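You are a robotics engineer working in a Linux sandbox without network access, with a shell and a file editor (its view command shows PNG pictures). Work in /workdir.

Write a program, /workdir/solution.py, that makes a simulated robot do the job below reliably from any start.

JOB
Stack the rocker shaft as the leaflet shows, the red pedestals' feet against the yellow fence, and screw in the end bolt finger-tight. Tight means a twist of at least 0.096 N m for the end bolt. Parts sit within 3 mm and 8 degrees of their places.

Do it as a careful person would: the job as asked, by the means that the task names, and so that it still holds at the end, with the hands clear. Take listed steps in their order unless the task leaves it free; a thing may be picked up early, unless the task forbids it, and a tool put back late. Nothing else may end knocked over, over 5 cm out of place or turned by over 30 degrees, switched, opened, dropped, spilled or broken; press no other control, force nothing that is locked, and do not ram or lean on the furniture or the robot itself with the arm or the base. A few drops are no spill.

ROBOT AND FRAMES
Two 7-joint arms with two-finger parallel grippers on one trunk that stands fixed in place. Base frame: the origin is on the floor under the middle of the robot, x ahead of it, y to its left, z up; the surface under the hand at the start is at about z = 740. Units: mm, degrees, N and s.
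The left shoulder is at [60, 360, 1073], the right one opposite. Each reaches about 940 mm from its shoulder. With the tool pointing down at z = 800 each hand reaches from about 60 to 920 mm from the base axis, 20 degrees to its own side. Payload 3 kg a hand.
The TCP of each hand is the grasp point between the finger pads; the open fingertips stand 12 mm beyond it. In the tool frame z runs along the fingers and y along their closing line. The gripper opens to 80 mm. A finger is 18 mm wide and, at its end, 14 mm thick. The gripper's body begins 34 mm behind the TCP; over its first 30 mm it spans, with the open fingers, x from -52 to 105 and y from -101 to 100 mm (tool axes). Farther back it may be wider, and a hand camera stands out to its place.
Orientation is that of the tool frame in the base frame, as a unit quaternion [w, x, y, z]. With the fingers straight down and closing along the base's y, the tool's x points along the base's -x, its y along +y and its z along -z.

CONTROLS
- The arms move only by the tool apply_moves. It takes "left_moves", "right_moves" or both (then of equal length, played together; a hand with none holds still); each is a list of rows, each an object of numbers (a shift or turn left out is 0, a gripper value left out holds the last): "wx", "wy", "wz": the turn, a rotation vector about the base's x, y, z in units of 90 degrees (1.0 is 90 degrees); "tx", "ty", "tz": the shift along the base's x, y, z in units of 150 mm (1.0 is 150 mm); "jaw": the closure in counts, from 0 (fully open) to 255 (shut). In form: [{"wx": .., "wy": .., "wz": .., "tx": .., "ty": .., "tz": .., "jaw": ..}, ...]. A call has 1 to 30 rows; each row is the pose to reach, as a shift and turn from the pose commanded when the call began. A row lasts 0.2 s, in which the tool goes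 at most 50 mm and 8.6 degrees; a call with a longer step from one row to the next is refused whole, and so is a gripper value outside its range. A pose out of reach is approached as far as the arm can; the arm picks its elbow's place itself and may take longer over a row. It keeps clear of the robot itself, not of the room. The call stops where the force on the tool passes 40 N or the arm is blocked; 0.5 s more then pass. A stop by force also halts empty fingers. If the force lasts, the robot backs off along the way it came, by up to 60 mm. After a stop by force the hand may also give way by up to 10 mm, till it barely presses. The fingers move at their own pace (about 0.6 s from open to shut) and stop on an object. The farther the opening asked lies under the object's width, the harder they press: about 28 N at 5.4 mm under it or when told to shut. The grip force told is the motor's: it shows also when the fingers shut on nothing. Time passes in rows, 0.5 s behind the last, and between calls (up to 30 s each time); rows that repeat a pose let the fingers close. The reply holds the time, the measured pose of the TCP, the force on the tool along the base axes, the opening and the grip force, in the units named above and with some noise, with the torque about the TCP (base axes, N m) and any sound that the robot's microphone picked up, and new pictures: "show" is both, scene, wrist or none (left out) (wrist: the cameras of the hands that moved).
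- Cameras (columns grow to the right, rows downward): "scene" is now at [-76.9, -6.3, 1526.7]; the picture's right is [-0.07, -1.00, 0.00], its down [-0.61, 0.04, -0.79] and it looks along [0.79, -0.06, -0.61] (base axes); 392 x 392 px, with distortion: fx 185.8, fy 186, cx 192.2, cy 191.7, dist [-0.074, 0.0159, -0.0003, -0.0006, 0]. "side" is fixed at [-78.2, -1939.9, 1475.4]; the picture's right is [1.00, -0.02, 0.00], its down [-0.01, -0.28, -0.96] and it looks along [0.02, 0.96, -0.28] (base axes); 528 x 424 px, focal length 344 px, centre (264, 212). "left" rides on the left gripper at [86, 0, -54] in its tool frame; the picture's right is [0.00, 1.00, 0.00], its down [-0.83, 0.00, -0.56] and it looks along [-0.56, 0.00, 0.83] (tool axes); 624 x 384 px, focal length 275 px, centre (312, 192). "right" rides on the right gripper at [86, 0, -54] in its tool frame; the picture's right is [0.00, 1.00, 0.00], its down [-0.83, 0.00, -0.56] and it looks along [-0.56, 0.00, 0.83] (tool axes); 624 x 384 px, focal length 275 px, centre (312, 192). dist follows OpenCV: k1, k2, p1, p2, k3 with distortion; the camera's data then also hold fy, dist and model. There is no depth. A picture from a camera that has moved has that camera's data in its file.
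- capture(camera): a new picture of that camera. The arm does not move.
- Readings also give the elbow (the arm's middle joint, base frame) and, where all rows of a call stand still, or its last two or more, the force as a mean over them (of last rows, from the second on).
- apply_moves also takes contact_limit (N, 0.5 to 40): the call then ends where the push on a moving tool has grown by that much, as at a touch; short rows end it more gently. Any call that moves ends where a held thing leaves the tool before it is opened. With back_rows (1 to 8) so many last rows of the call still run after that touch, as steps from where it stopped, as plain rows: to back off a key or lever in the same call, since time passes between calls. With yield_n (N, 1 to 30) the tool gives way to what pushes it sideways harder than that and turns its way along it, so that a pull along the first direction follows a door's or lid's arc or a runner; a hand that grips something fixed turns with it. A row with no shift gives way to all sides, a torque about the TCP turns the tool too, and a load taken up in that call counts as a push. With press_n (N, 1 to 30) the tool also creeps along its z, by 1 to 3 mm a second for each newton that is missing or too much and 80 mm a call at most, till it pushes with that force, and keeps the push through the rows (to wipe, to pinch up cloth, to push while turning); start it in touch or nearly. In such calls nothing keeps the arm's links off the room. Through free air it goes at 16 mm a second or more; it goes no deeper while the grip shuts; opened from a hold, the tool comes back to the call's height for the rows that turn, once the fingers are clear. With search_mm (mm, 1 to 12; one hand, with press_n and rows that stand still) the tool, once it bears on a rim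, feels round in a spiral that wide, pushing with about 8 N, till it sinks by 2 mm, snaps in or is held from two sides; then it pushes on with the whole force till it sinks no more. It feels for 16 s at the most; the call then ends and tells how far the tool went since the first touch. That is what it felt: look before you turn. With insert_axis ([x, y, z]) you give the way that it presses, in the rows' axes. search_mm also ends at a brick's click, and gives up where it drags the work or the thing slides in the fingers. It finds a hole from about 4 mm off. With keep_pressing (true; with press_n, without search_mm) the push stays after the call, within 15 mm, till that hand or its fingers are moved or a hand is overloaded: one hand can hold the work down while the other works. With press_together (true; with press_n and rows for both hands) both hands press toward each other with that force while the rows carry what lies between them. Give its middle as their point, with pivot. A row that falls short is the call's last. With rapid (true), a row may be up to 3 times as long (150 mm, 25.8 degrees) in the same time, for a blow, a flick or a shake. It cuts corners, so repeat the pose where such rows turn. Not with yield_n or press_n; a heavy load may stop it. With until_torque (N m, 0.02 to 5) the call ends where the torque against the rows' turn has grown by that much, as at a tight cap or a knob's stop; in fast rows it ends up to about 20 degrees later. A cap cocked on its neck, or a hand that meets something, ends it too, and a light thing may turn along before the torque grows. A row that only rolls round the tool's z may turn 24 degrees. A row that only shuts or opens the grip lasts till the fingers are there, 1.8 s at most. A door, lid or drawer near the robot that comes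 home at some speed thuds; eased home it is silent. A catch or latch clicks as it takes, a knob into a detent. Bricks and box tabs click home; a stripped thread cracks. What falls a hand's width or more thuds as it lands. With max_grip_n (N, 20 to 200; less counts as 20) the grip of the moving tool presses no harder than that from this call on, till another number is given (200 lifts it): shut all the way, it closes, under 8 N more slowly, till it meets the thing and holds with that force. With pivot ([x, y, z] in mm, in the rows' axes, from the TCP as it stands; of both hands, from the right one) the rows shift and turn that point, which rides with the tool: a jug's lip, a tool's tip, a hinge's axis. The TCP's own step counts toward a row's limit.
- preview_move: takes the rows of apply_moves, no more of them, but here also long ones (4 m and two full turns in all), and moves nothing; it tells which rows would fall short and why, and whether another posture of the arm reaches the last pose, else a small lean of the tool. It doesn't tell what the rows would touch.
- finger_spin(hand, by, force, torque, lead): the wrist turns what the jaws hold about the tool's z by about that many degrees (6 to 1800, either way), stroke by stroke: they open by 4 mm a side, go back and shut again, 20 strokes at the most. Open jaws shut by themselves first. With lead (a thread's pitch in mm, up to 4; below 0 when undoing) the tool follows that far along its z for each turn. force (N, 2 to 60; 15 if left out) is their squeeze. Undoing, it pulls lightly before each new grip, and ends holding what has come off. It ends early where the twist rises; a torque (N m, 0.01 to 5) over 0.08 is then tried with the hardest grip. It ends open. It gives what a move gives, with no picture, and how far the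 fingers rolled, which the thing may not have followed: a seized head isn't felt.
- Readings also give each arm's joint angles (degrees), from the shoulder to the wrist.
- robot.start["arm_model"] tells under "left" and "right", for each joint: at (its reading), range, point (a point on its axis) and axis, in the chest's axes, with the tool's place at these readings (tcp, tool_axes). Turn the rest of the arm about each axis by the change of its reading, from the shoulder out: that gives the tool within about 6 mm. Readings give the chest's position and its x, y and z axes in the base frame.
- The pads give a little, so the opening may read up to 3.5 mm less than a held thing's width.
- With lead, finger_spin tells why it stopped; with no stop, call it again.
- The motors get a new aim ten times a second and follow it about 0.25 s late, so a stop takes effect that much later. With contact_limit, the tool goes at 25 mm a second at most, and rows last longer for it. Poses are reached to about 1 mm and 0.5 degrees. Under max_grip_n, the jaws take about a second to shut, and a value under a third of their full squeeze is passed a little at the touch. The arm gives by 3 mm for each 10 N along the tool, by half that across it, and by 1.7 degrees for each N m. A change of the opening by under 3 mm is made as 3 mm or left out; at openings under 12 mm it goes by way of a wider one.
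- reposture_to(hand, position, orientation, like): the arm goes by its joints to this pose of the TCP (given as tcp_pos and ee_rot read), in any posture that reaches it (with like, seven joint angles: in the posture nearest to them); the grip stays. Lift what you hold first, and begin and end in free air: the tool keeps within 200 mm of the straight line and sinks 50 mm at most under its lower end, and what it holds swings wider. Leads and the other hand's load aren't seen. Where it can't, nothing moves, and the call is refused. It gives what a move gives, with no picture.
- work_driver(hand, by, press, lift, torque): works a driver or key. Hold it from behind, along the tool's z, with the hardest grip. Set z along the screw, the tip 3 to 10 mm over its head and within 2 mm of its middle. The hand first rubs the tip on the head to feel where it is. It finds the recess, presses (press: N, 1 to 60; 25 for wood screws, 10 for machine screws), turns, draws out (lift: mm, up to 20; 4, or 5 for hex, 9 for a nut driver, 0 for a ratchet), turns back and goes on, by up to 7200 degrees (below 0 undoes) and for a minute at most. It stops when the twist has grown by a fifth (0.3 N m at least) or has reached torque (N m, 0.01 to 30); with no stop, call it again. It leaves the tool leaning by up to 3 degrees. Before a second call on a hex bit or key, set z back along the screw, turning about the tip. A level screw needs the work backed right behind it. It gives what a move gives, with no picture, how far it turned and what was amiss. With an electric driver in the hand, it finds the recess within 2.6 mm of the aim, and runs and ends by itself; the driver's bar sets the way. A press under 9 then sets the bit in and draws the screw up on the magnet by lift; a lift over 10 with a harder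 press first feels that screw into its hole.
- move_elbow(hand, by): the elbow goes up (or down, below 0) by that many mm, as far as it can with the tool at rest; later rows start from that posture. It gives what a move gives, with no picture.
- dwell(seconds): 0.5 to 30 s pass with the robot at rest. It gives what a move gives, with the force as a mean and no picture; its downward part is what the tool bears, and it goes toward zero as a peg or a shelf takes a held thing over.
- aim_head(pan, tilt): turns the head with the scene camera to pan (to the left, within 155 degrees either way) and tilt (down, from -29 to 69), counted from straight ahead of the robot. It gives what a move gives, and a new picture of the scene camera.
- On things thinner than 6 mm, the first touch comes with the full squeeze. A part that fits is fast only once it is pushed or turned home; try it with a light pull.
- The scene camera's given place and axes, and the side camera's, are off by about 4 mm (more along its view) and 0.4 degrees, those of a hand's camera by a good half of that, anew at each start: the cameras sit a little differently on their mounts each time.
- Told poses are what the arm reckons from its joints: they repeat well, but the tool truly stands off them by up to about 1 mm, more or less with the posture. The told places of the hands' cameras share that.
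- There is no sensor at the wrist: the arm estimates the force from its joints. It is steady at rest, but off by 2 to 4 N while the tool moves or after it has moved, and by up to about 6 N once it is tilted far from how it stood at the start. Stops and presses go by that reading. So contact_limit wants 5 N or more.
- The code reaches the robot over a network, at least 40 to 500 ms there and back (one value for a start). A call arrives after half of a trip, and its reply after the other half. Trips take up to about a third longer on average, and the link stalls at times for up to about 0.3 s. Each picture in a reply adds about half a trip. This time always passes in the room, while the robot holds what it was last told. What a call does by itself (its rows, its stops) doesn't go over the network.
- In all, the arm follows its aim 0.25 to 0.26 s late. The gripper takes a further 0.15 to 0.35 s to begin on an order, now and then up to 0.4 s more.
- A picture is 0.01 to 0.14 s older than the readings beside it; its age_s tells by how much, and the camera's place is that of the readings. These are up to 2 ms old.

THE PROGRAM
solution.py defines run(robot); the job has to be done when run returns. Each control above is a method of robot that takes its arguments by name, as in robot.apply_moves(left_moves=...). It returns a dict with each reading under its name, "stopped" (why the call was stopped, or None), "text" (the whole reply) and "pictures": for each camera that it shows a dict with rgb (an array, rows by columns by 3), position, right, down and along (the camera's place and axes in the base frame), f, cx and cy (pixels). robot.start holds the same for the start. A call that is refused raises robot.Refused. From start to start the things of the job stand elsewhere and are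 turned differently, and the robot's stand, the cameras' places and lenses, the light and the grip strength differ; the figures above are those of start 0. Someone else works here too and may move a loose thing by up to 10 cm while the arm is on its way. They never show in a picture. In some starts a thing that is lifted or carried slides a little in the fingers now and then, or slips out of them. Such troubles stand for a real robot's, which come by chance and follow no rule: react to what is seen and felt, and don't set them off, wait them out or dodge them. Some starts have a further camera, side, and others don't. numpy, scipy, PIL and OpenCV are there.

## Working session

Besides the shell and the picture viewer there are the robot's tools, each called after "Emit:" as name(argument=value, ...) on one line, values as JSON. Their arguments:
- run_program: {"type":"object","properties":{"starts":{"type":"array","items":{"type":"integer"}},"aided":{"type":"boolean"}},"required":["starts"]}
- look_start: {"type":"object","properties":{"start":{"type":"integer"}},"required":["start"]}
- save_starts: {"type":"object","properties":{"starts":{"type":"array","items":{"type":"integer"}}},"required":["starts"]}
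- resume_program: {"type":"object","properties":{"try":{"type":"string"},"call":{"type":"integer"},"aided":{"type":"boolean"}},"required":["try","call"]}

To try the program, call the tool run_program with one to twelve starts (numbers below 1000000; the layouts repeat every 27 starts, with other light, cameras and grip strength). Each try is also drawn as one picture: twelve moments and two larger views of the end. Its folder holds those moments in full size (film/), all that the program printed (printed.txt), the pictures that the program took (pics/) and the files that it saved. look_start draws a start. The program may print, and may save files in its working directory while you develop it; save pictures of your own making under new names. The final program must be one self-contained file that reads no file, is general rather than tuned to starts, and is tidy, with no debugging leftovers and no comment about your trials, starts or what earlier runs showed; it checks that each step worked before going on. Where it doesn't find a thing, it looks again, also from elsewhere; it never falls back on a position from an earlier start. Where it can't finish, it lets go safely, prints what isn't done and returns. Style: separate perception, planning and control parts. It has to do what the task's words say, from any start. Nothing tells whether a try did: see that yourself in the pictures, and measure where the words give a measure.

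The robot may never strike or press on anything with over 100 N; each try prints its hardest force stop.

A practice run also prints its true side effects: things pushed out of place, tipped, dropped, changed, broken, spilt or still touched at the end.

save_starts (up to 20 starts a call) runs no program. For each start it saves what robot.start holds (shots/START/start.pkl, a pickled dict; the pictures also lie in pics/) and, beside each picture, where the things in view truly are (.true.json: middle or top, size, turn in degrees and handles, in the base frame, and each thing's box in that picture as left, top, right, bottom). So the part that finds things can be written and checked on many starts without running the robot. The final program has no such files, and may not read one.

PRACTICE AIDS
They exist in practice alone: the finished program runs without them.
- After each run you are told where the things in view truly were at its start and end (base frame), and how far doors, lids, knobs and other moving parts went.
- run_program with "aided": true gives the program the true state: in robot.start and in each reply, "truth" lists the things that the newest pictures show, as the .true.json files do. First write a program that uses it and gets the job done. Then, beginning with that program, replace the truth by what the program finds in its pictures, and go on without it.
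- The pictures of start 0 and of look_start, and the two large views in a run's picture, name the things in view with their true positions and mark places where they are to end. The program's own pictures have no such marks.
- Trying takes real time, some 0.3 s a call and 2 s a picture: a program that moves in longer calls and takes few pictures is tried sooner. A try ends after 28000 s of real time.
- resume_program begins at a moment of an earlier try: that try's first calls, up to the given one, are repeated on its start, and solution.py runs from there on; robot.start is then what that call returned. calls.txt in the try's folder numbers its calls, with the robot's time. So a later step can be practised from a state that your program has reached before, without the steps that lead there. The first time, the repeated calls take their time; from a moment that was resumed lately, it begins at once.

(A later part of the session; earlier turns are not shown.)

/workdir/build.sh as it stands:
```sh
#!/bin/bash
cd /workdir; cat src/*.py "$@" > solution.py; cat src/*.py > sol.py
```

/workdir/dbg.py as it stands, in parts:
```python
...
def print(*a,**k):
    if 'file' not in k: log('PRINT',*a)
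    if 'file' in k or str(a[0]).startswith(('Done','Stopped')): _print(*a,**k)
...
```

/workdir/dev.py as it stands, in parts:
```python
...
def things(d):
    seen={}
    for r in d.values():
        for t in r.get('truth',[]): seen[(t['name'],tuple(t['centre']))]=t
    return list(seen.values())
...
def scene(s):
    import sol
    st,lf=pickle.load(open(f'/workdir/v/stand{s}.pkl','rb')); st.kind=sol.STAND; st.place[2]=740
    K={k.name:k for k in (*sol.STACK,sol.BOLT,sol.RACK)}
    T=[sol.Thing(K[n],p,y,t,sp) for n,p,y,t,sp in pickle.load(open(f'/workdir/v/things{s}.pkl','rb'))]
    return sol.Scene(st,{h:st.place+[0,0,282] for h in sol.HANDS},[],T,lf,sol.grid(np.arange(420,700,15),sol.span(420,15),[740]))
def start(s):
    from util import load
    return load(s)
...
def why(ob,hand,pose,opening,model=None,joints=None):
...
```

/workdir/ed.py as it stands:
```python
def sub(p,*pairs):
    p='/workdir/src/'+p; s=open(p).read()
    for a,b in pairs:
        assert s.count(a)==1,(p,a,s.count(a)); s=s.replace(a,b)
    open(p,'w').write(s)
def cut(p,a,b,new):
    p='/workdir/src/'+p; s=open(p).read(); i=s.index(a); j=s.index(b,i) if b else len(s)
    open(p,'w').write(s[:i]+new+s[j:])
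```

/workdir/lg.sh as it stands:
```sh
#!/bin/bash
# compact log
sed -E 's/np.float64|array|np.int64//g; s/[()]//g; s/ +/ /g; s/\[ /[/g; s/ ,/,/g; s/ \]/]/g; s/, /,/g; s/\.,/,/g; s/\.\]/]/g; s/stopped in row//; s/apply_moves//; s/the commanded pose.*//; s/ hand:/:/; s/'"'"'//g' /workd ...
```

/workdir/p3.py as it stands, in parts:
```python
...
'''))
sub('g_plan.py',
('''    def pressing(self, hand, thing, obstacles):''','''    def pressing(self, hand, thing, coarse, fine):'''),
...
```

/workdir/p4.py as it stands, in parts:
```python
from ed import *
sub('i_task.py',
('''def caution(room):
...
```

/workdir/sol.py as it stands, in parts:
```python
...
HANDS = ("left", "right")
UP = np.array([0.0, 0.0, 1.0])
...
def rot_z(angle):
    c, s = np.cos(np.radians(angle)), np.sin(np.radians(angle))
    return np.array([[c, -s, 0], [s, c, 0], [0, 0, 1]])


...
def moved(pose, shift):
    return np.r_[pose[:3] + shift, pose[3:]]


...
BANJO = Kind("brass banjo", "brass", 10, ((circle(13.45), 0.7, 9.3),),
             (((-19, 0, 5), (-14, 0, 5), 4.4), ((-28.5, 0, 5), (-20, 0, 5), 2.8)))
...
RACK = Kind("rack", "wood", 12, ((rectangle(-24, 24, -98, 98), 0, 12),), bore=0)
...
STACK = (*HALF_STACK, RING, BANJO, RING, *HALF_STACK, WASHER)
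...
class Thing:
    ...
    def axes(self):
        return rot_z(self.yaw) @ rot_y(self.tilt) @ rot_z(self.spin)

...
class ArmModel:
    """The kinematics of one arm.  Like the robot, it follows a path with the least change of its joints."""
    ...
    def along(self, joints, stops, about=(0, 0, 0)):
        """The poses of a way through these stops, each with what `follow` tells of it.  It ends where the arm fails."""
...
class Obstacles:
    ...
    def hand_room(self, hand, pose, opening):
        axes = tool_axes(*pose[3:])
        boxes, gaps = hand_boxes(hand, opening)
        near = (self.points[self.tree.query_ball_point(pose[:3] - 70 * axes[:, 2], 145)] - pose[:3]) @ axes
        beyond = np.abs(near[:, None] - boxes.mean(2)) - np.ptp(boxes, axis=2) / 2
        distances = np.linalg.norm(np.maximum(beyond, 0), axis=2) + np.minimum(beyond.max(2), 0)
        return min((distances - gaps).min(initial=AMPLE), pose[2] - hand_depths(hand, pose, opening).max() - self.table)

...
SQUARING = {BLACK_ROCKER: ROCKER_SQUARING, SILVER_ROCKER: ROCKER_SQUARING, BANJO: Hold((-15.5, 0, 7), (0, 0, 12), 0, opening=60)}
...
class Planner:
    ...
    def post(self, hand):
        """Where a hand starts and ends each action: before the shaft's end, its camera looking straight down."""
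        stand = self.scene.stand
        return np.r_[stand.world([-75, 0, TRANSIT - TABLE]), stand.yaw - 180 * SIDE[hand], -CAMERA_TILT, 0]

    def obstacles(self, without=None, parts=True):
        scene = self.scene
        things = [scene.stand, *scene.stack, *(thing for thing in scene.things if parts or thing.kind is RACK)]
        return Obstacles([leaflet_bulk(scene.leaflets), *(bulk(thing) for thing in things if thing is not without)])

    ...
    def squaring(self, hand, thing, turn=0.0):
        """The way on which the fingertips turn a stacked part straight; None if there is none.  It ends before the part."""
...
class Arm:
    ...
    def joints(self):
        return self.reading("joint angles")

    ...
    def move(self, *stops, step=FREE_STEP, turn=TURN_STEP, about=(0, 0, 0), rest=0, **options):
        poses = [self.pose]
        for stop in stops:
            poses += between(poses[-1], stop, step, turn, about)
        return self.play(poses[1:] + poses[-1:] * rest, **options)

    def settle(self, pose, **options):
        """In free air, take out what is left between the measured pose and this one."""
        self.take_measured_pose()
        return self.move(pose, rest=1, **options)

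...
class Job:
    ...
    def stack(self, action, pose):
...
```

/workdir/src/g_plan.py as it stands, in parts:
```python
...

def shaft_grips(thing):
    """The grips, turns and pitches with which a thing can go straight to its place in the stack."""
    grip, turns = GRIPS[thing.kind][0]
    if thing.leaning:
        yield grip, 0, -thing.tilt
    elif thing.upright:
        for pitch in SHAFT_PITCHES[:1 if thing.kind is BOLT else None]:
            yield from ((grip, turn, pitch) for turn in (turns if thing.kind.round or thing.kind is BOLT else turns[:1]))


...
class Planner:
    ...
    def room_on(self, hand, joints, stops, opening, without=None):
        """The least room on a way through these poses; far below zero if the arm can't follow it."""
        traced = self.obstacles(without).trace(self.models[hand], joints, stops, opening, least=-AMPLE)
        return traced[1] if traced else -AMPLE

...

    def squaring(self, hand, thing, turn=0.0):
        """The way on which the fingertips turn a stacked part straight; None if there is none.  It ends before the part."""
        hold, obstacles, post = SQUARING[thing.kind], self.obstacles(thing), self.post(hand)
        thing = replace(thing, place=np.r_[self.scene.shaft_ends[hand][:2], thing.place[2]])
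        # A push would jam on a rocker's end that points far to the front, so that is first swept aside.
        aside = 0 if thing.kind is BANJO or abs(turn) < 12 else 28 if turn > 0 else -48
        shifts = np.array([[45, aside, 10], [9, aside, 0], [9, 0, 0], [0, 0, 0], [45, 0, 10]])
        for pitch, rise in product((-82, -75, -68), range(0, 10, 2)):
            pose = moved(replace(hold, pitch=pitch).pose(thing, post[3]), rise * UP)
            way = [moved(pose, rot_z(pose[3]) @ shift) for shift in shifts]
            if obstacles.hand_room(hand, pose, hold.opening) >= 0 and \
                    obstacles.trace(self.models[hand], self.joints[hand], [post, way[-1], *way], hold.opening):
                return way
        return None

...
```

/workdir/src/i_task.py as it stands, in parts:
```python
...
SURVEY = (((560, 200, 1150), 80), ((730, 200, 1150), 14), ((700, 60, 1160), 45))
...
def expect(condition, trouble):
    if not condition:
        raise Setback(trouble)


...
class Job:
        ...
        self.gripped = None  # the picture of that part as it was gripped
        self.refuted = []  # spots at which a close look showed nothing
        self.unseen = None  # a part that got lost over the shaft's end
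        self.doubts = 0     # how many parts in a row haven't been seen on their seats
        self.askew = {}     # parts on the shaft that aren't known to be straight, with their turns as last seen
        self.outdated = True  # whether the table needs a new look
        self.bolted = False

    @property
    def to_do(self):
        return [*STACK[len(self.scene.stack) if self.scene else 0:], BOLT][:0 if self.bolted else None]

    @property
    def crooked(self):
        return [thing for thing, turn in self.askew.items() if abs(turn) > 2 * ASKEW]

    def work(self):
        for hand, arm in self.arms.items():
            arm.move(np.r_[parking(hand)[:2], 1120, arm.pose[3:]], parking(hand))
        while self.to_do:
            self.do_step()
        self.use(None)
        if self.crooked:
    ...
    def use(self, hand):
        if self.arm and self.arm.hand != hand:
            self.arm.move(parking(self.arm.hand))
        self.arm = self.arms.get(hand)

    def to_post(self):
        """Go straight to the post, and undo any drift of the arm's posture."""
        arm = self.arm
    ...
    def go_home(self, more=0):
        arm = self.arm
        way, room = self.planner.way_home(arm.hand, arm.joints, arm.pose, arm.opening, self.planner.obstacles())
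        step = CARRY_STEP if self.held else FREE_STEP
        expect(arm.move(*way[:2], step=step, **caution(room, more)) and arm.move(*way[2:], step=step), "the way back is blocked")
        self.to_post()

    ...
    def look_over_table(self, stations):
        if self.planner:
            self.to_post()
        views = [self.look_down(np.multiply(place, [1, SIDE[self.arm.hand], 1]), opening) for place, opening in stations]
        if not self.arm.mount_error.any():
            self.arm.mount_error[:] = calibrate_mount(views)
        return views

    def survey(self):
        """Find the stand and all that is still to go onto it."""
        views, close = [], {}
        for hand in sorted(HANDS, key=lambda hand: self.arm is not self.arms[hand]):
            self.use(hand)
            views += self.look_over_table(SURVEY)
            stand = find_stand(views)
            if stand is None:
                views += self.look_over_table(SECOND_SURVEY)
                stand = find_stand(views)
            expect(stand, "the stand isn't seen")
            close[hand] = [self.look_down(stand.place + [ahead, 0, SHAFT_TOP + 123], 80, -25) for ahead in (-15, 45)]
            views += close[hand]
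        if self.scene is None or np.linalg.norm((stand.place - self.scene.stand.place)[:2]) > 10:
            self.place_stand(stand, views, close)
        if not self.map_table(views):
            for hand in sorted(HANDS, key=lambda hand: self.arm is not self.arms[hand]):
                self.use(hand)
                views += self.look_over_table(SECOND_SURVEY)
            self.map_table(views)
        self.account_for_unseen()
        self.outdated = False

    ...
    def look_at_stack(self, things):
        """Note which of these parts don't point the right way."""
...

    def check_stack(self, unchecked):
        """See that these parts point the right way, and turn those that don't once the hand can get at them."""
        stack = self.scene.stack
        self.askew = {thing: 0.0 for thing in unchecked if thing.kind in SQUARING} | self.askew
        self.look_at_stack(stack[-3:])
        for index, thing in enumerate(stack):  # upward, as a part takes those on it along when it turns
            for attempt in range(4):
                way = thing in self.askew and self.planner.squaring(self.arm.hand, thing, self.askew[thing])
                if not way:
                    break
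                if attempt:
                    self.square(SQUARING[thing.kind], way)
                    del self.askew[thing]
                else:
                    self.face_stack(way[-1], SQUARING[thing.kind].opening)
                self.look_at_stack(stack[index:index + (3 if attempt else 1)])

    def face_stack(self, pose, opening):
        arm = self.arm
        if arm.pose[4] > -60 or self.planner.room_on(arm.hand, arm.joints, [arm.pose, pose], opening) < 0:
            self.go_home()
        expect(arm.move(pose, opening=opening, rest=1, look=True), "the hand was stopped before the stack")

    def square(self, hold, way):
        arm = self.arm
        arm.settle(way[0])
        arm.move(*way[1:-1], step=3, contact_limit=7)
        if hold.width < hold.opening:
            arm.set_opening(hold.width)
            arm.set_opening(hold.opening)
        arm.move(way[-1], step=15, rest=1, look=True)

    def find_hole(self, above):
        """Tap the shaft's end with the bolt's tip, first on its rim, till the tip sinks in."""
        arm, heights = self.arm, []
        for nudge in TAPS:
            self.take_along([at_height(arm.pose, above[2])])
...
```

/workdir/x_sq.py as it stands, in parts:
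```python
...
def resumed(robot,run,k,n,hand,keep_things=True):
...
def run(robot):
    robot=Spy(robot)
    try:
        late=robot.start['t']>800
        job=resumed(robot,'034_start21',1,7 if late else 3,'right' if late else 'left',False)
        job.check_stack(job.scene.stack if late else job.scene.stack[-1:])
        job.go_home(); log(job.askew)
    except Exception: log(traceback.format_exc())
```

```bash
cd /workdir && cat > t50.py <<'EOF'
from rp import *
for s in map(int,sys.argv[1:]):
  sc=scene(s); s0=start(s); P=Planner({h:ArmModel(s0,h) for h in HANDS},sc)
  sc.things=[t for t in sc.things if t.kind is RACK]
  for kind in STACK: sc.stack.append(Thing(kind,np.r_[sc.stand.place[:2],sc.seat],sc.stand.yaw))
  o=f'{s:2d} {sc.stand.place[:2].round()} {sc.stand.yaw:.0f} '
  for hand in HANDS:
    o+=' | '
    for t in sc.stack:
      if t.kind in SQUARING:
        W=[P.squaring(hand,t,turn) for turn in (0,40,-40)]
        o+=''.join('-' if w is None else {-82:'a',-75:'b',-68:'c'}[int(w[3][4])] for w in W)+' '
  print(o,flush=True)
EOF
(OMP_NUM_THREADS=1 python t50.py $(seq 0 13) > o1.txt & OMP_NUM_THREADS=1 python t50.py $(seq 14 26) > o2.txt; wait); cat o1.txt o2.txt
```

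```text
 0 [710.  -0.] -0  | bbb aaa aaa aaa aaa aaa aaa aaa aaa  | bbb aaa aaa aaa aaa aaa aaa aaa aaa 
 1 [761. -51.] -0  | bbb aaa aaa aaa aaa aaa aaa aaa aaa  | bbb aaa aaa aaa aaa aca aca aba aba 
 2 [710. -50.] 0  | bbb aaa aaa aaa aaa aaa aaa aaa aaa  | bbb aaa aaa aaa aaa aca aca aba aba 
 3 [710.  -0.] -0  | bbb aaa aaa aaa aaa aaa aaa aaa aaa  | bbb aaa aaa aaa aaa aaa aaa aaa aaa 
 4 [660. 100.] 0  | bbb aaa aaa aaa aaa aaa aaa aaa aaa  | bbb aaa aaa aaa aaa aaa aaa aaa aaa 
 5 [ 660. -101.] 0  | bbb aaa aaa aaa aaa aaa aaa aaa aaa  | bbb aaa aaa aaa aaa aca ccc ccc ccc 
 6 [ 709. -101.] -0  | bbb aaa aaa aaa aaa aaa aaa aaa aaa  | --- aaa aaa a-- aaa ccc ccc bcb bbb 
 7 [ 710. -101.] -0  | bbb aaa aaa aaa aaa aaa aaa aaa aaa  | --- aaa --- --- aaa ccc ccc bcb bbb 
 8 [661.   0.] -1  | bbb aaa aaa aaa aaa aaa aaa aaa aaa  | bbb aaa aaa aaa aaa aaa aaa aaa aaa 
 9 [ 711. -100.] -0  | b-b aaa aaa aaa aaa aaa aaa aaa aaa  | --- aaa --- --- aaa ccc ccc bcb bbb 
10 [711.  50.] 0  | bbb aaa aaa aaa aaa aaa aaa aaa aaa  | bbb aaa aaa aaa aaa aaa aaa aaa aaa 
11 [660. -50.] 0  | bbb aaa aaa aaa aaa aaa aaa aaa aaa  | bbb aaa aaa aaa aaa aaa aaa aaa aaa 
12 [660.  -1.] -0  | bbb aaa aaa aaa aaa aaa aaa aaa aaa  | bbb aaa aaa aaa aaa aaa aaa aaa aaa 
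13 [710.   0.] -0  | bbb aaa aaa aaa aaa aaa aaa aaa aaa  | bbb aaa aaa aaa aaa aaa aaa aaa aaa 
14 [711.  50.] -0  | b-b aaa aaa aaa aaa aaa aaa aaa aaa  | b-b aaa aaa aaa aaa aaa aaa aaa aaa 
15 [709.   0.] 0  | bbb aaa aaa aaa aaa aaa aaa aaa aaa  | bbb aaa aaa aaa aaa aaa aaa aaa aaa 
16 [661.  -0.] 0  | bbb aaa aaa aaa aaa aaa aaa aaa aaa  | bbb aaa aaa aaa aaa aaa aaa aaa aaa 
17 [710. -50.] 0  | bbb aaa aaa aaa aaa aaa aaa aaa aaa  | bbb aaa aaa aaa aaa aaa aba aba aba 
18 [709.  50.] 0  | bbb aaa aaa aaa aaa aaa aaa aaa aaa  | bbb aaa aaa aaa aaa aaa aaa aaa aaa 
19 [660.  -0.] 0  | b-b aaa aaa aaa aaa aaa aaa aaa aaa  | b-b aaa aaa aaa aaa aaa aaa aaa aaa 
20 [661.  -0.] -0  | bbb aaa aaa aaa aaa aaa aaa aaa aaa  | bbb aaa aaa aaa aaa aaa aaa aaa aaa 
21 [ 710. -100.] -0  | bbb aaa aaa aaa aaa aaa aaa aaa aaa  | --- aaa --- --- aaa ccc ccc bcb bbb 
22 [660.  99.] 0  | bbb aaa aaa aaa aaa aaa aaa aaa aaa  | bbb aaa aaa aaa aaa aaa aaa aaa aaa 
23 [661. -51.] -0  | bbb aaa aaa aaa aaa aaa aaa aaa aaa  | bbb aaa aaa aaa aaa aaa aaa aaa aaa 
24 [759. -50.] 0  | bbb aaa aaa aaa aaa aaa aaa aaa aaa  | bbb aaa aaa aaa aaa aca aca aba aba 
25 [711. -49.] 0  | bbb aaa aaa aaa aaa aaa aaa aaa aaa  | bbb aaa aaa aaa aaa aca aca aba aba 
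26 [ 710. -101.] -0  | bbb aaa aaa aaa aaa aaa aaa aaa aaa  | --- aaa --- --- aaa ccc ccc bcb bbb 
```

```bash
cd /workdir && cat > t51.py <<'EOF'
from rp import *
for s in (9,14,19):
  sc=scene(s); s0=start(s); P=Planner({h:ArmModel(s0,h) for h in HANDS},sc)
  sc.things=[t for t in sc.things if t.kind is RACK]
  sc.stack.append(Thing(STACK[0],np.r_[sc.stand.place[:2],sc.seat],sc.stand.yaw)); t=sc.stack[0]; hand='left'
  hold=SQUARING[t.kind]; ob=P.obstacles(t); print(s,sc.things[0].place,sc.things[0].yaw)
  for pitch,rise in ((-75,8),(-68,8),(-68,4)):
    pose=moved(replace(hold,pitch=pitch).pose(t,P.post(hand)[3]),rise*UP)
    for sh in ([45,28,10],[25,28,3],[9,28,0],[9,22,0],[9,0,0],[0,0,0]):
      x=moved(pose,rot_z(pose[3])@sh); j=P.joints[hand]
      for y,r in P.models[hand].along(j,[P.post(hand),x]): j=r[0] if r else j
      print('   ',pitch,rise,sh,why(ob,hand,x,34,P.models[hand],j))
EOF
OMP_NUM_THREADS=1 python t51.py | cut -c1-200
```

```text
9 [ 607.  -254.5  740. ] 2.0
    -75 8 [45, 28, 10] plug:-5.2@[ 604. -171.  768.] arm0,8:36 j[  37.   63.   19.   78. -113.   72.  -45.]
    -75 8 [25, 28, 3] plug:-5.2@[ 604. -171.  768.] arm0,8:20 j[  36.   66.   18.   75. -114.   70.  -46.]
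    -75 8 [9, 28, 0] plug:-3.1@[ 628. -156.  754.] arm0,8:10 j[  36.   67.   18.   72. -114.   68.  -47.]
    -75 8 [9, 22, 0] plug:-3.1@[ 628. -156.  754.] arm0,8:12 j[  35.   66.   18.   73. -115.   68.  -46.]
    -75 8 [9, 0, 0]  arm0,8:22 j[  34.   63.   18.   80. -116.   69.  -43.]
    -75 8 [0, 0, 0] plug:0.4@[ 650. -135.  750.] arm0,8:20 j[  33.   64.   18.   79. -117.   68.  -43.]
    -68 8 [45, 28, 10] plug:-3.2@[ 604. -171.  768.] arm0,8:46 j[  35.   61.   21.   79. -109.   66.  -48.]
    -68 8 [25, 28, 3] plug:-2.7@[ 606. -171.  768.] arm0,8:31 j[  34.   64.   20.   76. -109.   65.  -49.]
    -68 8 [9, 28, 0] plug:-0.2@[ 609. -173.  768.] arm0,8:23 j[  34.   65.   19.   73. -110.   63.  -51.]
    -68 8 [9, 22, 0]  arm0,8:24 j[  33.   64.   19.   74. -110.   63.  -50.]
    -68 8 [9, 0, 0]  arm0,8:34 j[  31.   61.   20.   80. -112.   63.  -47.]
    -68 8 [0, 0, 0]  arm0,8:32 j[  31.   62.   19.   79. -112.   62.  -48.]
    -68 4 [45, 28, 10] plug:-5.2@[ 604. -171.  768.] arm0,8:42 j[  35.   62.   21.   79. -109.   66.  -48.]
    -68 4 [25, 28, 3] plug:-5.2@[ 604. -171.  768.] arm0,8:27 j[  34.   64.   20.   75. -109.   65.  -49.]
    -68 4 [9, 28, 0] plug:-3.2@[ 606. -171.  768.] arm0,8:19 j[  34.   66.   19.   72. -110.   63.  -50.]
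    -68 4 [9, 22, 0] plug:0.4@[ 628. -156.  754.] arm0,8:21 j[  33.   65.   19.   74. -110.   63.  -50.]
    -68 4 [9, 0, 0]  arm0,8:30 j[  31.   62.   19.   80. -112.   63.  -47.]
    -68 4 [0, 0, 0]  arm0,8:29 j[  31.   62.   19.   78. -112.   62.  -47.]
14 [598. -93. 740.] 176.75
    -75 8 [45, 28, 10] plug:-9.3@[601. -10. 768.] arm0,8:34 j[  18.   50.   25.  106. -127.   73.  -33.]
    -75 8 [25, 28, 3] plug:-12.4@[609. -12. 768.] arm0,8:17 j[  18.   52.   24.  103. -128.   71.  -34.]
    -75 8 [9, 28, 0] plug:-7.1@[610. -17. 768.] arm0,8:7 j[  18.   54.   23.  100. -129.   70.  -35.]
    -75 8 [9, 22, 0] plug:-6.4@[609. -12. 768.] arm0,8:9 j[  17.   53.   23.  101. -129.   70.  -34.]
    -75 8 [9, 0, 0] plug:2.0@[610.   5. 754.] arm0,8:16 j[  15.   51.   24.  105. -131.   70.  -32.]
    -75 8 [0, 0, 0] plug:0.4@[650.  15. 750.] arm0,8:14 j[  15.   52.   23.  104. -131.   70.  -33.]
    -68 8 [45, 28, 10] plug:-3.0@[601. -10. 768.] arm0,8:44 j[  16.   48.   26.  106. -123.   66.  -37.]
    -68 8 [25, 28, 3] plug:-4.8@[611. -19. 768.] arm0,8:28 j[  16.   51.   25.  103. -124.   64.  -37.]
    -68 8 [9, 28, 0] plug:-1.6@[611. -19. 768.] arm0,8:21 j[  16.   52.   24.  100. -124.   63.  -38.]
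    -68 8 [9, 22, 0] plug:-1.4@[609. -14. 768.] arm0,8:22 j[  15.   51.   24.  101. -125.   63.  -38.]
    -68 8 [9, 0, 0]  arm0,8:28 j[  13.   50.   24.  105. -127.   63.  -36.]
    -68 8 [0, 0, 0]  arm0,8:27 j[  13.   50.   24.  104. -127.   62.  -37.]
    -68 4 [45, 28, 10] plug:-6.0@[603. -17. 768.] arm0,8:41 j[  17.   49.   26.  106. -123.   66.  -36.]
    -68 4 [25, 28, 3] plug:-8.3@[609. -14. 768.] arm0,8:25 j[  16.   51.   25.  103. -124.   64.  -37.]
    -68 4 [9, 28, 0] plug:-5.3@[611. -19. 768.] arm0,8:17 j[  16.   53.   24.  100. -125.   63.  -38.]
    -68 4 [9, 22, 0] plug:-5.0@[609. -12. 768.] arm0,8:18 j[  15.   52.   24.  101. -125.   63.  -38.]
    -68 4 [9, 0, 0]  arm0,8:25 j[  13.   50.   24.  105. -127.   63.  -36.]
    -68 4 [0, 0, 0]  arm0,8:23 j[  13.   51.   24.  103. -127.   62.  -36.]
19 [ 509.5 -162.   740. ] 176.375
    -75 8 [45, 28, 10] plug:-0.3@[521. -81. 768.] arm0,8:17 j[  24.   51.   27.  106. -121.   79.  -34.]
    -75 8 [25, 28, 3]  arm0,8:8 j[  24.   53.   26.  104. -123.   77.  -34.]
    -75 8 [9, 28, 0]  arm0,8:5 j[  23.   54.   26.  102. -124.   76.  -35.]
    -75 8 [9, 22, 0]  arm0,8:7 j[  22.   53.   26.  103. -124.   76.  -34.]
    -75 8 [9, 0, 0]  arm0,8:17 j[  20.   51.   26.  107. -125.   76.  -32.]
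    -75 8 [0, 0, 0] plug:0.4@[600. -35. 751.] arm0,8:19 j[  20.   52.   25.  106. -126.   75.  -33.]
    -68 8 [45, 28, 10]  arm0,8:31 j[  22.   49.   28.  107. -117.   71.  -37.]
    -68 8 [25, 28, 3]  arm0,8:23 j[  21.   51.   27.  104. -119.   70.  -37.]
    -68 8 [9, 28, 0]  arm0,8:21 j[  21.   52.   27.  102. -120.   69.  -38.]
    -68 8 [9, 22, 0]  arm0,8:23 j[  20.   51.   27.  103. -120.   69.  -38.]
    -68 8 [9, 0, 0]  arm0,8:31 j[  18.   49.   27.  107. -121.   69.  -36.]
    -68 8 [0, 0, 0]  arm0,8:33 j[  18.   50.   26.  106. -122.   68.  -36.]
    -68 4 [45, 28, 10]  arm0,8:27 j[  22.   49.   28.  107. -118.   72.  -36.]
    -68 4 [25, 28, 3]  arm0,8:19 j[  21.   51.   27.  104. -119.   70.  -37.]
    -68 4 [9, 28, 0]  arm0,8:17 j[  21.   52.   26.  102. -120.   69.  -38.]
    -68 4 [9, 22, 0]  arm0,8:19 j[  20.   52.   26.  103. -120.   69.  -37.]
    -68 4 [9, 0, 0]  arm0,8:28 j[  18.   50.   27.  107. -122.   69.  -35.]
    -68 4 [0, 0, 0]  arm0,8:30 j[  18.   50.   26.  106. -122.   68.  -36.]
```

```bash
cd /workdir && cat > p5.py <<'EOF'
from ed import *
sub('g_plan.py',("product((-82, -75, -68), range(0, 10, 2))","product((-82, -75, -68, -60), range(0, 10, 2))"))
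cut('i_task.py','    def check_stack(self','    def square(self','''    def check_stack(self, unchecked):
        """See that these parts point the right way, and turn those that don't once a hand can get at them."""
        stack = self.scene.stack
        self.askew = {thing: 0.0 for thing in unchecked if thing.kind in SQUARING} | self.askew
        self.look_at_stack(stack[-3:])
        for index, thing in enumerate(stack):  # upward, as a part takes those on it along when it turns
            for attempt in range(4):
                way = thing in self.askew and self.way_to_square(thing)
                if not way:
                    break
                if attempt:
                    self.square(SQUARING[thing.kind], way)
                    del self.askew[thing]
                else:
                    self.face_stack(way[-1], SQUARING[thing.kind].opening)
                self.look_at_stack(stack[index:index + (3 if attempt else 1)])

    def way_to_square(self, thing):
        """Changes hands if the one at work finds none."""
        for hand in self.hands:
            way = self.planner.squaring(hand, thing, self.askew[thing])
            if way:
                if hand != self.arm.hand:
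                    self.go_home()
                    self.use(hand)
                    self.to_post()
                return way
        return None

    def face_stack(self, pose, opening):
        arm = self.arm
        if arm.pose[4] > -55 or self.planner.room_on(arm.hand, arm.joints, [arm.pose, pose], opening) < 0:
            self.go_home()
        expect(arm.move(pose, opening=opening, rest=1, look=True), "the hand was stopped before the stack")

''')
sub('i_task.py',('''        for hand in sorted(HANDS, key=lambda hand: self.arm is not self.arms[hand]):
            self.use(hand)
            views += self.look_over_table(SURVEY)''','''        for hand in self.hands:
            self.use(hand)
            views += self.look_over_table(SURVEY)'''),
('''            for hand in sorted(HANDS, key=lambda hand: self.arm is not self.arms[hand]):''','''            for hand in self.hands:'''),
('''    @property
    def crooked(self):''','''    @property
    def hands(self):
        """Both, the one at work first."""
        return sorted(HANDS, key=lambda hand: self.arm is not self.arms[hand])

    @property
    def crooked(self):'''),
('''        arm = self.arm
        arm.settle(way[0])
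        arm.move(*way[1:-1]''','''        arm = self.arm
        self.face_stack(way[0], hold.opening)
        arm.settle(way[0])
        arm.move(*way[1:-1]'''))
EOF
python p5.py; sed -i "s/-68:'c'/-68:'c',-60:'d'/" t50.py; sed -i "s/log(job.askew)/log(list(job.askew.values()))/" x_sq.py; ./build.sh dbg.py x_sq.py;  OMP_NUM_THREADS=1 python t50.py 9 14 19 7
```

```text
 9 [ 711. -100.] -0  | b-b aaa aaa aaa aaa aaa aaa aaa aaa  | --- aaa --- --- aaa ccc ccc bcb bbb 
14 [711.  50.] -0  | b-b aaa aaa aaa aaa aaa aaa aaa aaa  | b-b aaa aaa aaa aaa aaa aaa aaa aaa 
19 [660.  -0.] 0  | b-b aaa aaa aaa aaa aaa aaa aaa aaa  | b-b aaa aaa aaa aaa aaa aaa aaa aaa 
 7 [ 710. -101.] -0  | bbb aaa aaa aaa aaa aaa aaa aaa aaa  | --- aaa --- --- aaa ccc ccc bcb bbb 
```

Emit:
resume_program(try="034_start21", call=342, aided=true)

```text
start 21: the program ran to its end; ended at 1034 s after 38 calls; force stops 0; side effects: none; picture: runs/036_start21/film.png
truly, at the start (base frame, mm): exhaust rocker middle [614.0, 132.0, 747.0], turned 87.0 degrees; rocker pedestal middle [702.0, -201.0, 749.0], turned -27.0 degrees; intake rocker middle [530.0, -70.0, 747.0], turned -2.0 degrees; spacer spring middle [855.0, -81.0, 750.0], turned 34.0 degrees; intake rocker middle [680.0, 117.0, 747.0], turned -90.0 degrees; rocker pedestal middle [702.0, -344.0, 749.0], turned -113.0 degrees; exhaust rocker middle [654.0, -7.0, 747.0], turned -82.0 degrees; copper ring middle [521.0, -146.0, 766.0], turned -56.0 degrees; oil feed banjo middle [799.0, -487.0, 745.0], turned 84.0 degrees; copper ring middle [546.0, -189.0, 766.0], turned -65.0 degrees; exhaust rocker middle [774.0, 34.0, 747.0], turned -62.0 degrees; rocker pedestal middle [772.0, -252.0, 749.0], turned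 -93.0 degrees; intake rocker middle [740.0, 125.0, 747.0], turned -113.0 degrees; spacer spring middle [841.0, -298.0, 750.0], turned 84.0 degrees; intake rocker middle [795.0, -102.0, 747.0], turned 78.0 degrees; rocker pedestal middle [813.0, -350.0, 749.0], turned -71.0 degrees
truly, at the end (base frame, mm): exhaust rocker middle [709.0, -105.0, 781.0], turned -88.0 degrees; rocker pedestal middle [702.0, -201.0, 749.0], turned -27.0 degrees; intake rocker middle [709.0, -105.0, 813.0], turned -89.0 degrees; spacer spring middle [855.0, -81.0, 750.0], turned 34.0 degrees; intake rocker middle [709.0, -105.0, 847.0], turned -89.0 degrees; rocker pedestal middle [718.0, -100.0, 863.0], turned -87.0 degrees; exhaust rocker middle [654.0, -7.0, 747.0], turned -82.0 degrees; copper ring middle [521.0, -146.0, 766.0], turned -56.0 degrees; oil feed banjo middle [799.0, -487.0, 745.0], turned 84.0 degrees; copper ring middle [546.0, -189.0, 766.0], turned -65.0 degrees; exhaust rocker middle [709.0, -105.0, 879.0], turned -78.0 degrees; rocker pedestal middle [718.0, -100.0, 797.0], turned -92.0 degrees; intake rocker middle [740.0, 125.0, 747.0], turned -113.0 degrees; spacer spring middle [710.0, -100.0, 830.0], turned 24.0 degrees; intake rocker middle [795.0, -250.0, 747.0], turned 78.0 degrees; rocker pedestal middle [813.0, -350.0, 749.0], turned -71.0 degrees
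```

```bash
cd /workdir && ./lg.sh 036_start21 | cut -c1-200 | head -60
```

```text
[0 0] SURVEY#1 True 20 [709.7 -100. 740] 0.0 {left: [710,-100,1020.5],right: [709.3,-99.9,1021]} [end bolt,[581,-290,754],0.0]
[0 0] shaft#2 silver rocker s0.00 None true None
[0 0] shaft#3 black rocker s0.43 [1.9,-0.4,0.4],42.1 true None
[13 975] shaft#4 black rocker s0.33 [1.2,0.2,-0.1],2.4 true [1.7,-0,1],2.0,0
[14 977] shaft#5 silver rocker s0.37 [-0.6,-0.1,2.4],2.2 true [1.8,-0,1],1.0,0
[15 979] shaft#6 silver rocker s0.30 [-0.1,0,1.6],-32.9 true [1.2,-0.1,1],-33.0,0
[19 991] stop  7 [687.6 -105.6 847.3] [-2.3 1.5 -4.4] 33.6  2 left: the force on the tool changed by as much as was asked; the commanded p
[20 992] shaft#7 silver rocker s0.38 [-0.8,-0.2,2],2.5 true [1.8,-0,1],1.0,0
[20 992] shaft#8 black rocker s0.39 [2,-0.3,-0.4],46.8 true [0.5,-0.1,1],47.0,0
[21 994] shaft#9 black rocker s0.41 [2.3,0,-1],47.9 true [0.5,-0.1,1],47.0,0
[24 1003] stop  7 [685. -119.4 880] [0.7 0.6 -3.4] 33.9  20 left: the force on the tool changed by as much as was asked; the commanded 
[25 1004] shaft#10 black rocker s0.43 [0.6,0.3,0],20.5 true [1,0.4,1],20.0,0
[28 1013] stop  7 [683.5 -117. 878.8] [0.6 0. -2.3] 33.9  21 left: the force on the tool changed by as much as was asked; the commanded 
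[29 1015] shaft#11 black rocker s0.41 [1.1,0.3,-0.5],19.2 true [1.2,0.4,1],18.0,0
[32 1023] stop  7 [685.3 -115.4 880] [0.6 -1.3 -4] 33.6  22 left: the force on the tool changed by as much as was asked; the commanded 
[33 1025] shaft#12 black rocker s0.38 [1.6,0.2,-1],13.2 true [0.8,0.3,1],12.0,0
[38 1034] [13.235590277358487]
```

```bash
cd /workdir && cat > p5.py <<'EOF'
from ed import *
cut('g_plan.py',"        # A push would jam on","            if obstacles.hand_room(hand, pose, hold.opening) >= 0 and",'''        # The fingertips follow the arc of the rocker's end that points to the front; a straight push would jam on it.
        end, angle = ((-16, 24, 0), turn + 10) if turn >= 0 else ((-3, -31, 0), turn - 10)
        arc = [(rot_z(share * angle) @ end - end) * (thing.kind is not BANJO) - [4 * share, 0, 0] for share in np.linspace(1, 0, 5)]
        shifts = np.array([arc[0] + [-25, -6, 6], *arc, [-44, -10, 10]]) @ thing.axes.T
        for pitch, rise in product((-82, -75, -68), range(0, 10, 2)):
            pose = moved(replace(hold, pitch=pitch).pose(thing, post[3]), rise * UP)
            way = [moved(pose, shift) for shift in shifts]
''')
EOF
python p5.py; ./build.sh dbg.py x_sq.py; sed -i 's/w\[3\]/w[5]/g' t50.py; OMP_NUM_THREADS=1 python t50.py 9 14 19 7
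```

```text
 9 [ 711. -100.] -0  | b-b aaa aaa aaa aaa aaa aaa aaa aaa  | --- aaa --- --- aaa ccc ccc bcb bbb 
14 [711.  50.] -0  | b-b aaa aaa aaa aaa aaa aaa aaa aaa  | b-b aaa aaa aaa aaa aaa aaa aaa aaa 
19 [660.  -0.] 0  | bbb aaa aaa aaa aaa aaa aaa aaa aaa  | bbb aaa aaa aaa aaa aaa aaa aaa aaa 
 7 [ 710. -101.] -0  | bbb aaa aaa aaa aaa aaa aaa aaa aaa  | --- aaa --- --- aaa ccc ccc bcb bbb 
```

Emit:
resume_program(try="034_start21", call=342, aided=true)

```text
start 21: the program ran to its end; ended at 1017 s after 29 calls; force stops 0; side effects: none; picture: runs/037_start21/film.png
truly, at the start (base frame, mm): exhaust rocker middle [614.0, 132.0, 747.0], turned 87.0 degrees; rocker pedestal middle [702.0, -201.0, 749.0], turned -27.0 degrees; intake rocker middle [530.0, -70.0, 747.0], turned -2.0 degrees; spacer spring middle [855.0, -81.0, 750.0], turned 34.0 degrees; intake rocker middle [680.0, 117.0, 747.0], turned -90.0 degrees; rocker pedestal middle [702.0, -344.0, 749.0], turned -113.0 degrees; exhaust rocker middle [654.0, -7.0, 747.0], turned -82.0 degrees; copper ring middle [521.0, -146.0, 766.0], turned -56.0 degrees; oil feed banjo middle [799.0, -487.0, 745.0], turned 84.0 degrees; copper ring middle [546.0, -189.0, 766.0], turned -65.0 degrees; exhaust rocker middle [774.0, 34.0, 747.0], turned -62.0 degrees; rocker pedestal middle [772.0, -252.0, 749.0], turned -93.0 degrees; intake rocker middle [740.0, 125.0, 747.0], turned -113.0 degrees; spacer spring middle [841.0, -298.0, 750.0], turned 84.0 degrees; intake rocker middle [795.0, -102.0, 747.0], turned 78.0 degrees; rocker pedestal middle [813.0, -350.0, 749.0], turned -71.0 degrees
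truly, at the end (base frame, mm): exhaust rocker middle [709.0, -105.0, 781.0], turned -88.0 degrees; rocker pedestal middle [702.0, -201.0, 749.0], turned -27.0 degrees; intake rocker middle [709.0, -105.0, 813.0], turned -89.0 degrees; spacer spring middle [855.0, -81.0, 750.0], turned 34.0 degrees; intake rocker middle [709.0, -105.0, 847.0], turned -89.0 degrees; rocker pedestal middle [718.0, -99.0, 863.0], turned -87.0 degrees; exhaust rocker middle [654.0, -7.0, 747.0], turned -82.0 degrees; copper ring middle [521.0, -146.0, 766.0], turned -56.0 degrees; oil feed banjo middle [799.0, -487.0, 745.0], turned 84.0 degrees; copper ring middle [546.0, -189.0, 766.0], turned -65.0 degrees; exhaust rocker middle [709.0, -105.0, 879.0], turned -89.0 degrees; rocker pedestal middle [718.0, -100.0, 797.0], turned -92.0 degrees; intake rocker middle [740.0, 125.0, 747.0], turned -113.0 degrees; spacer spring middle [710.0, -100.0, 830.0], turned 23.0 degrees; intake rocker middle [795.0, -250.0, 747.0], turned 78.0 degrees; rocker pedestal middle [813.0, -350.0, 749.0], turned -71.0 degrees
```

```bash
cd /workdir && ./lg.sh 037_start21 | cut -c1-200 | head -60
```

```text
[0 0] SURVEY#1 True 20 [709.7 -100. 740] 0.0 {left: [710,-100,1020.5],right: [709.3,-99.9,1021]} [end bolt,[581,-290,754],0.0]
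[0 0] shaft#2 silver rocker s0.00 None true None
[0 0] shaft#3 black rocker s0.43 [1.9,-0.4,0.4],42.1 true None
[13 980] shaft#4 black rocker s0.34 [1.3,0.4,0.2],2.4 true [1.7,-0,1],2.0,0
[14 982] shaft#5 silver rocker s0.38 [-0.3,0,1.8],2.1 true [1.8,-0,1],1.0,0
[15 984] shaft#6 silver rocker s0.33 [-0.9,0.4,2.8],-33.0 true [1.2,-0.1,1],-33.0,0
[18 992] stop  7 [687.3 -104. 847.5] [-0.2 2.7 -2.4] 33.6  21 left: the force on the tool changed by as much as was asked; the commanded 
[19 994] shaft#7 silver rocker s0.36 [-0.2,-0.1,1.5],2.1 true [1.8,-0,1],1.0,0
[19 994] shaft#8 black rocker s0.39 [1.9,-0,-0.4],47.7 true [0.5,0.9,1],47.0,0
[20 996] shaft#9 black rocker s0.38 [1.5,-0.1,-0.7],47.6 true [0.5,0.9,1],47.0,0
[23 1005] stop  7 [687.8 -106.1 879.8] [-2.4 2. -5.1] 33.9  21 left: the force on the tool changed by as much as was asked; the commanded 
[24 1007] shaft#10 black rocker s0.44 [0.8,0.5,0.9],1.5 true [1.8,-0,1],1.0,0
[29 1017] []
```

```bash
cd /workdir && cp src/g_plan.py /tmp/g.py && for v in "-15, -4, 14" "-12, -3, 8"; do sed "s/\[-25, -6, 6\]/[$v]/" /tmp/g.py > src/g_plan.py; ./build.sh; OMP_NUM_THREADS=1 python t50.py 9 14; done; cp /tmp/g.py src/g_plan.py; ./build.sh dbg.py
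```

```text
 9 [ 711. -100.] -0  | b-b aaa aaa aaa aaa aaa aaa aaa aaa  | --- aaa --- --- aaa ccc ccc bcb bbb 
14 [711.  50.] -0  | b-b aaa aaa aaa aaa aaa aaa aaa aaa  | b-b aaa aaa aaa aaa aaa aaa aaa aaa 
 9 [ 711. -100.] -0  | b-b aaa aaa aaa aaa aaa aaa aaa aaa  | --- aaa --- --- aaa ccc ccc bcb bbb 
14 [711.  50.] -0  | b-b aaa aaa aaa aaa aaa aaa aaa aaa  | b-b aaa aaa aaa aaa aaa aaa aaa aaa 
```

```bash
cd /workdir && cat > p5.py <<'EOF'
from ed import *
cut('g_plan.py',"        # The fingertips follow the arc","            if obstacles.hand_room(hand, pose, hold.opening) >= 0 and",'''        for sweep, pitch, rise in product((turn, turn / 3), (-82, -75, -68), range(0, 10, 2)):
            pose = moved(replace(hold, pitch=pitch).pose(thing, post[3]), rise * UP)
            way = [moved(pose, thing.axes @ shift) for shift in squaring_shifts(thing.kind, sweep)]
''')
sub('g_plan.py',('''def shaft_grips(thing):''','''def squaring_shifts(kind, turn):
    """The way of the fingertips, which follow the arc of a rocker's foremost end: a straight push would jam on it."""
    end, angle = ((-16, 24, 0), turn + 10) if turn >= 0 else ((-3, -31, 0), turn - 10)
    arc = [(rot_z(share * angle) @ end - end) * (kind is not BANJO) - [4 * share, 0, 0] for share in np.linspace(1, 0, 5)]
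    return [arc[0] + [-25, -6, 6], *arc, [-44, -10, 10]]


def shaft_grips(thing):'''),("def squaring(self, hand, thing, turn=0.0):","def squaring(self, hand, thing, turn):"))
EOF
python p5.py; ./build.sh dbg.py; OMP_NUM_THREADS=1 python t50.py 9 14
```

```text
 9 [ 711. -100.] -0  | bbb aaa aaa aaa aaa aaa aaa aaa aaa  | --- aaa --- --- aaa ccc ccc bcb bbb 
14 [711.  50.] -0  | b-b aaa aaa aaa aaa aaa aaa aaa aaa  | b-b aaa aaa aaa aaa aaa aaa aaa aaa 
```

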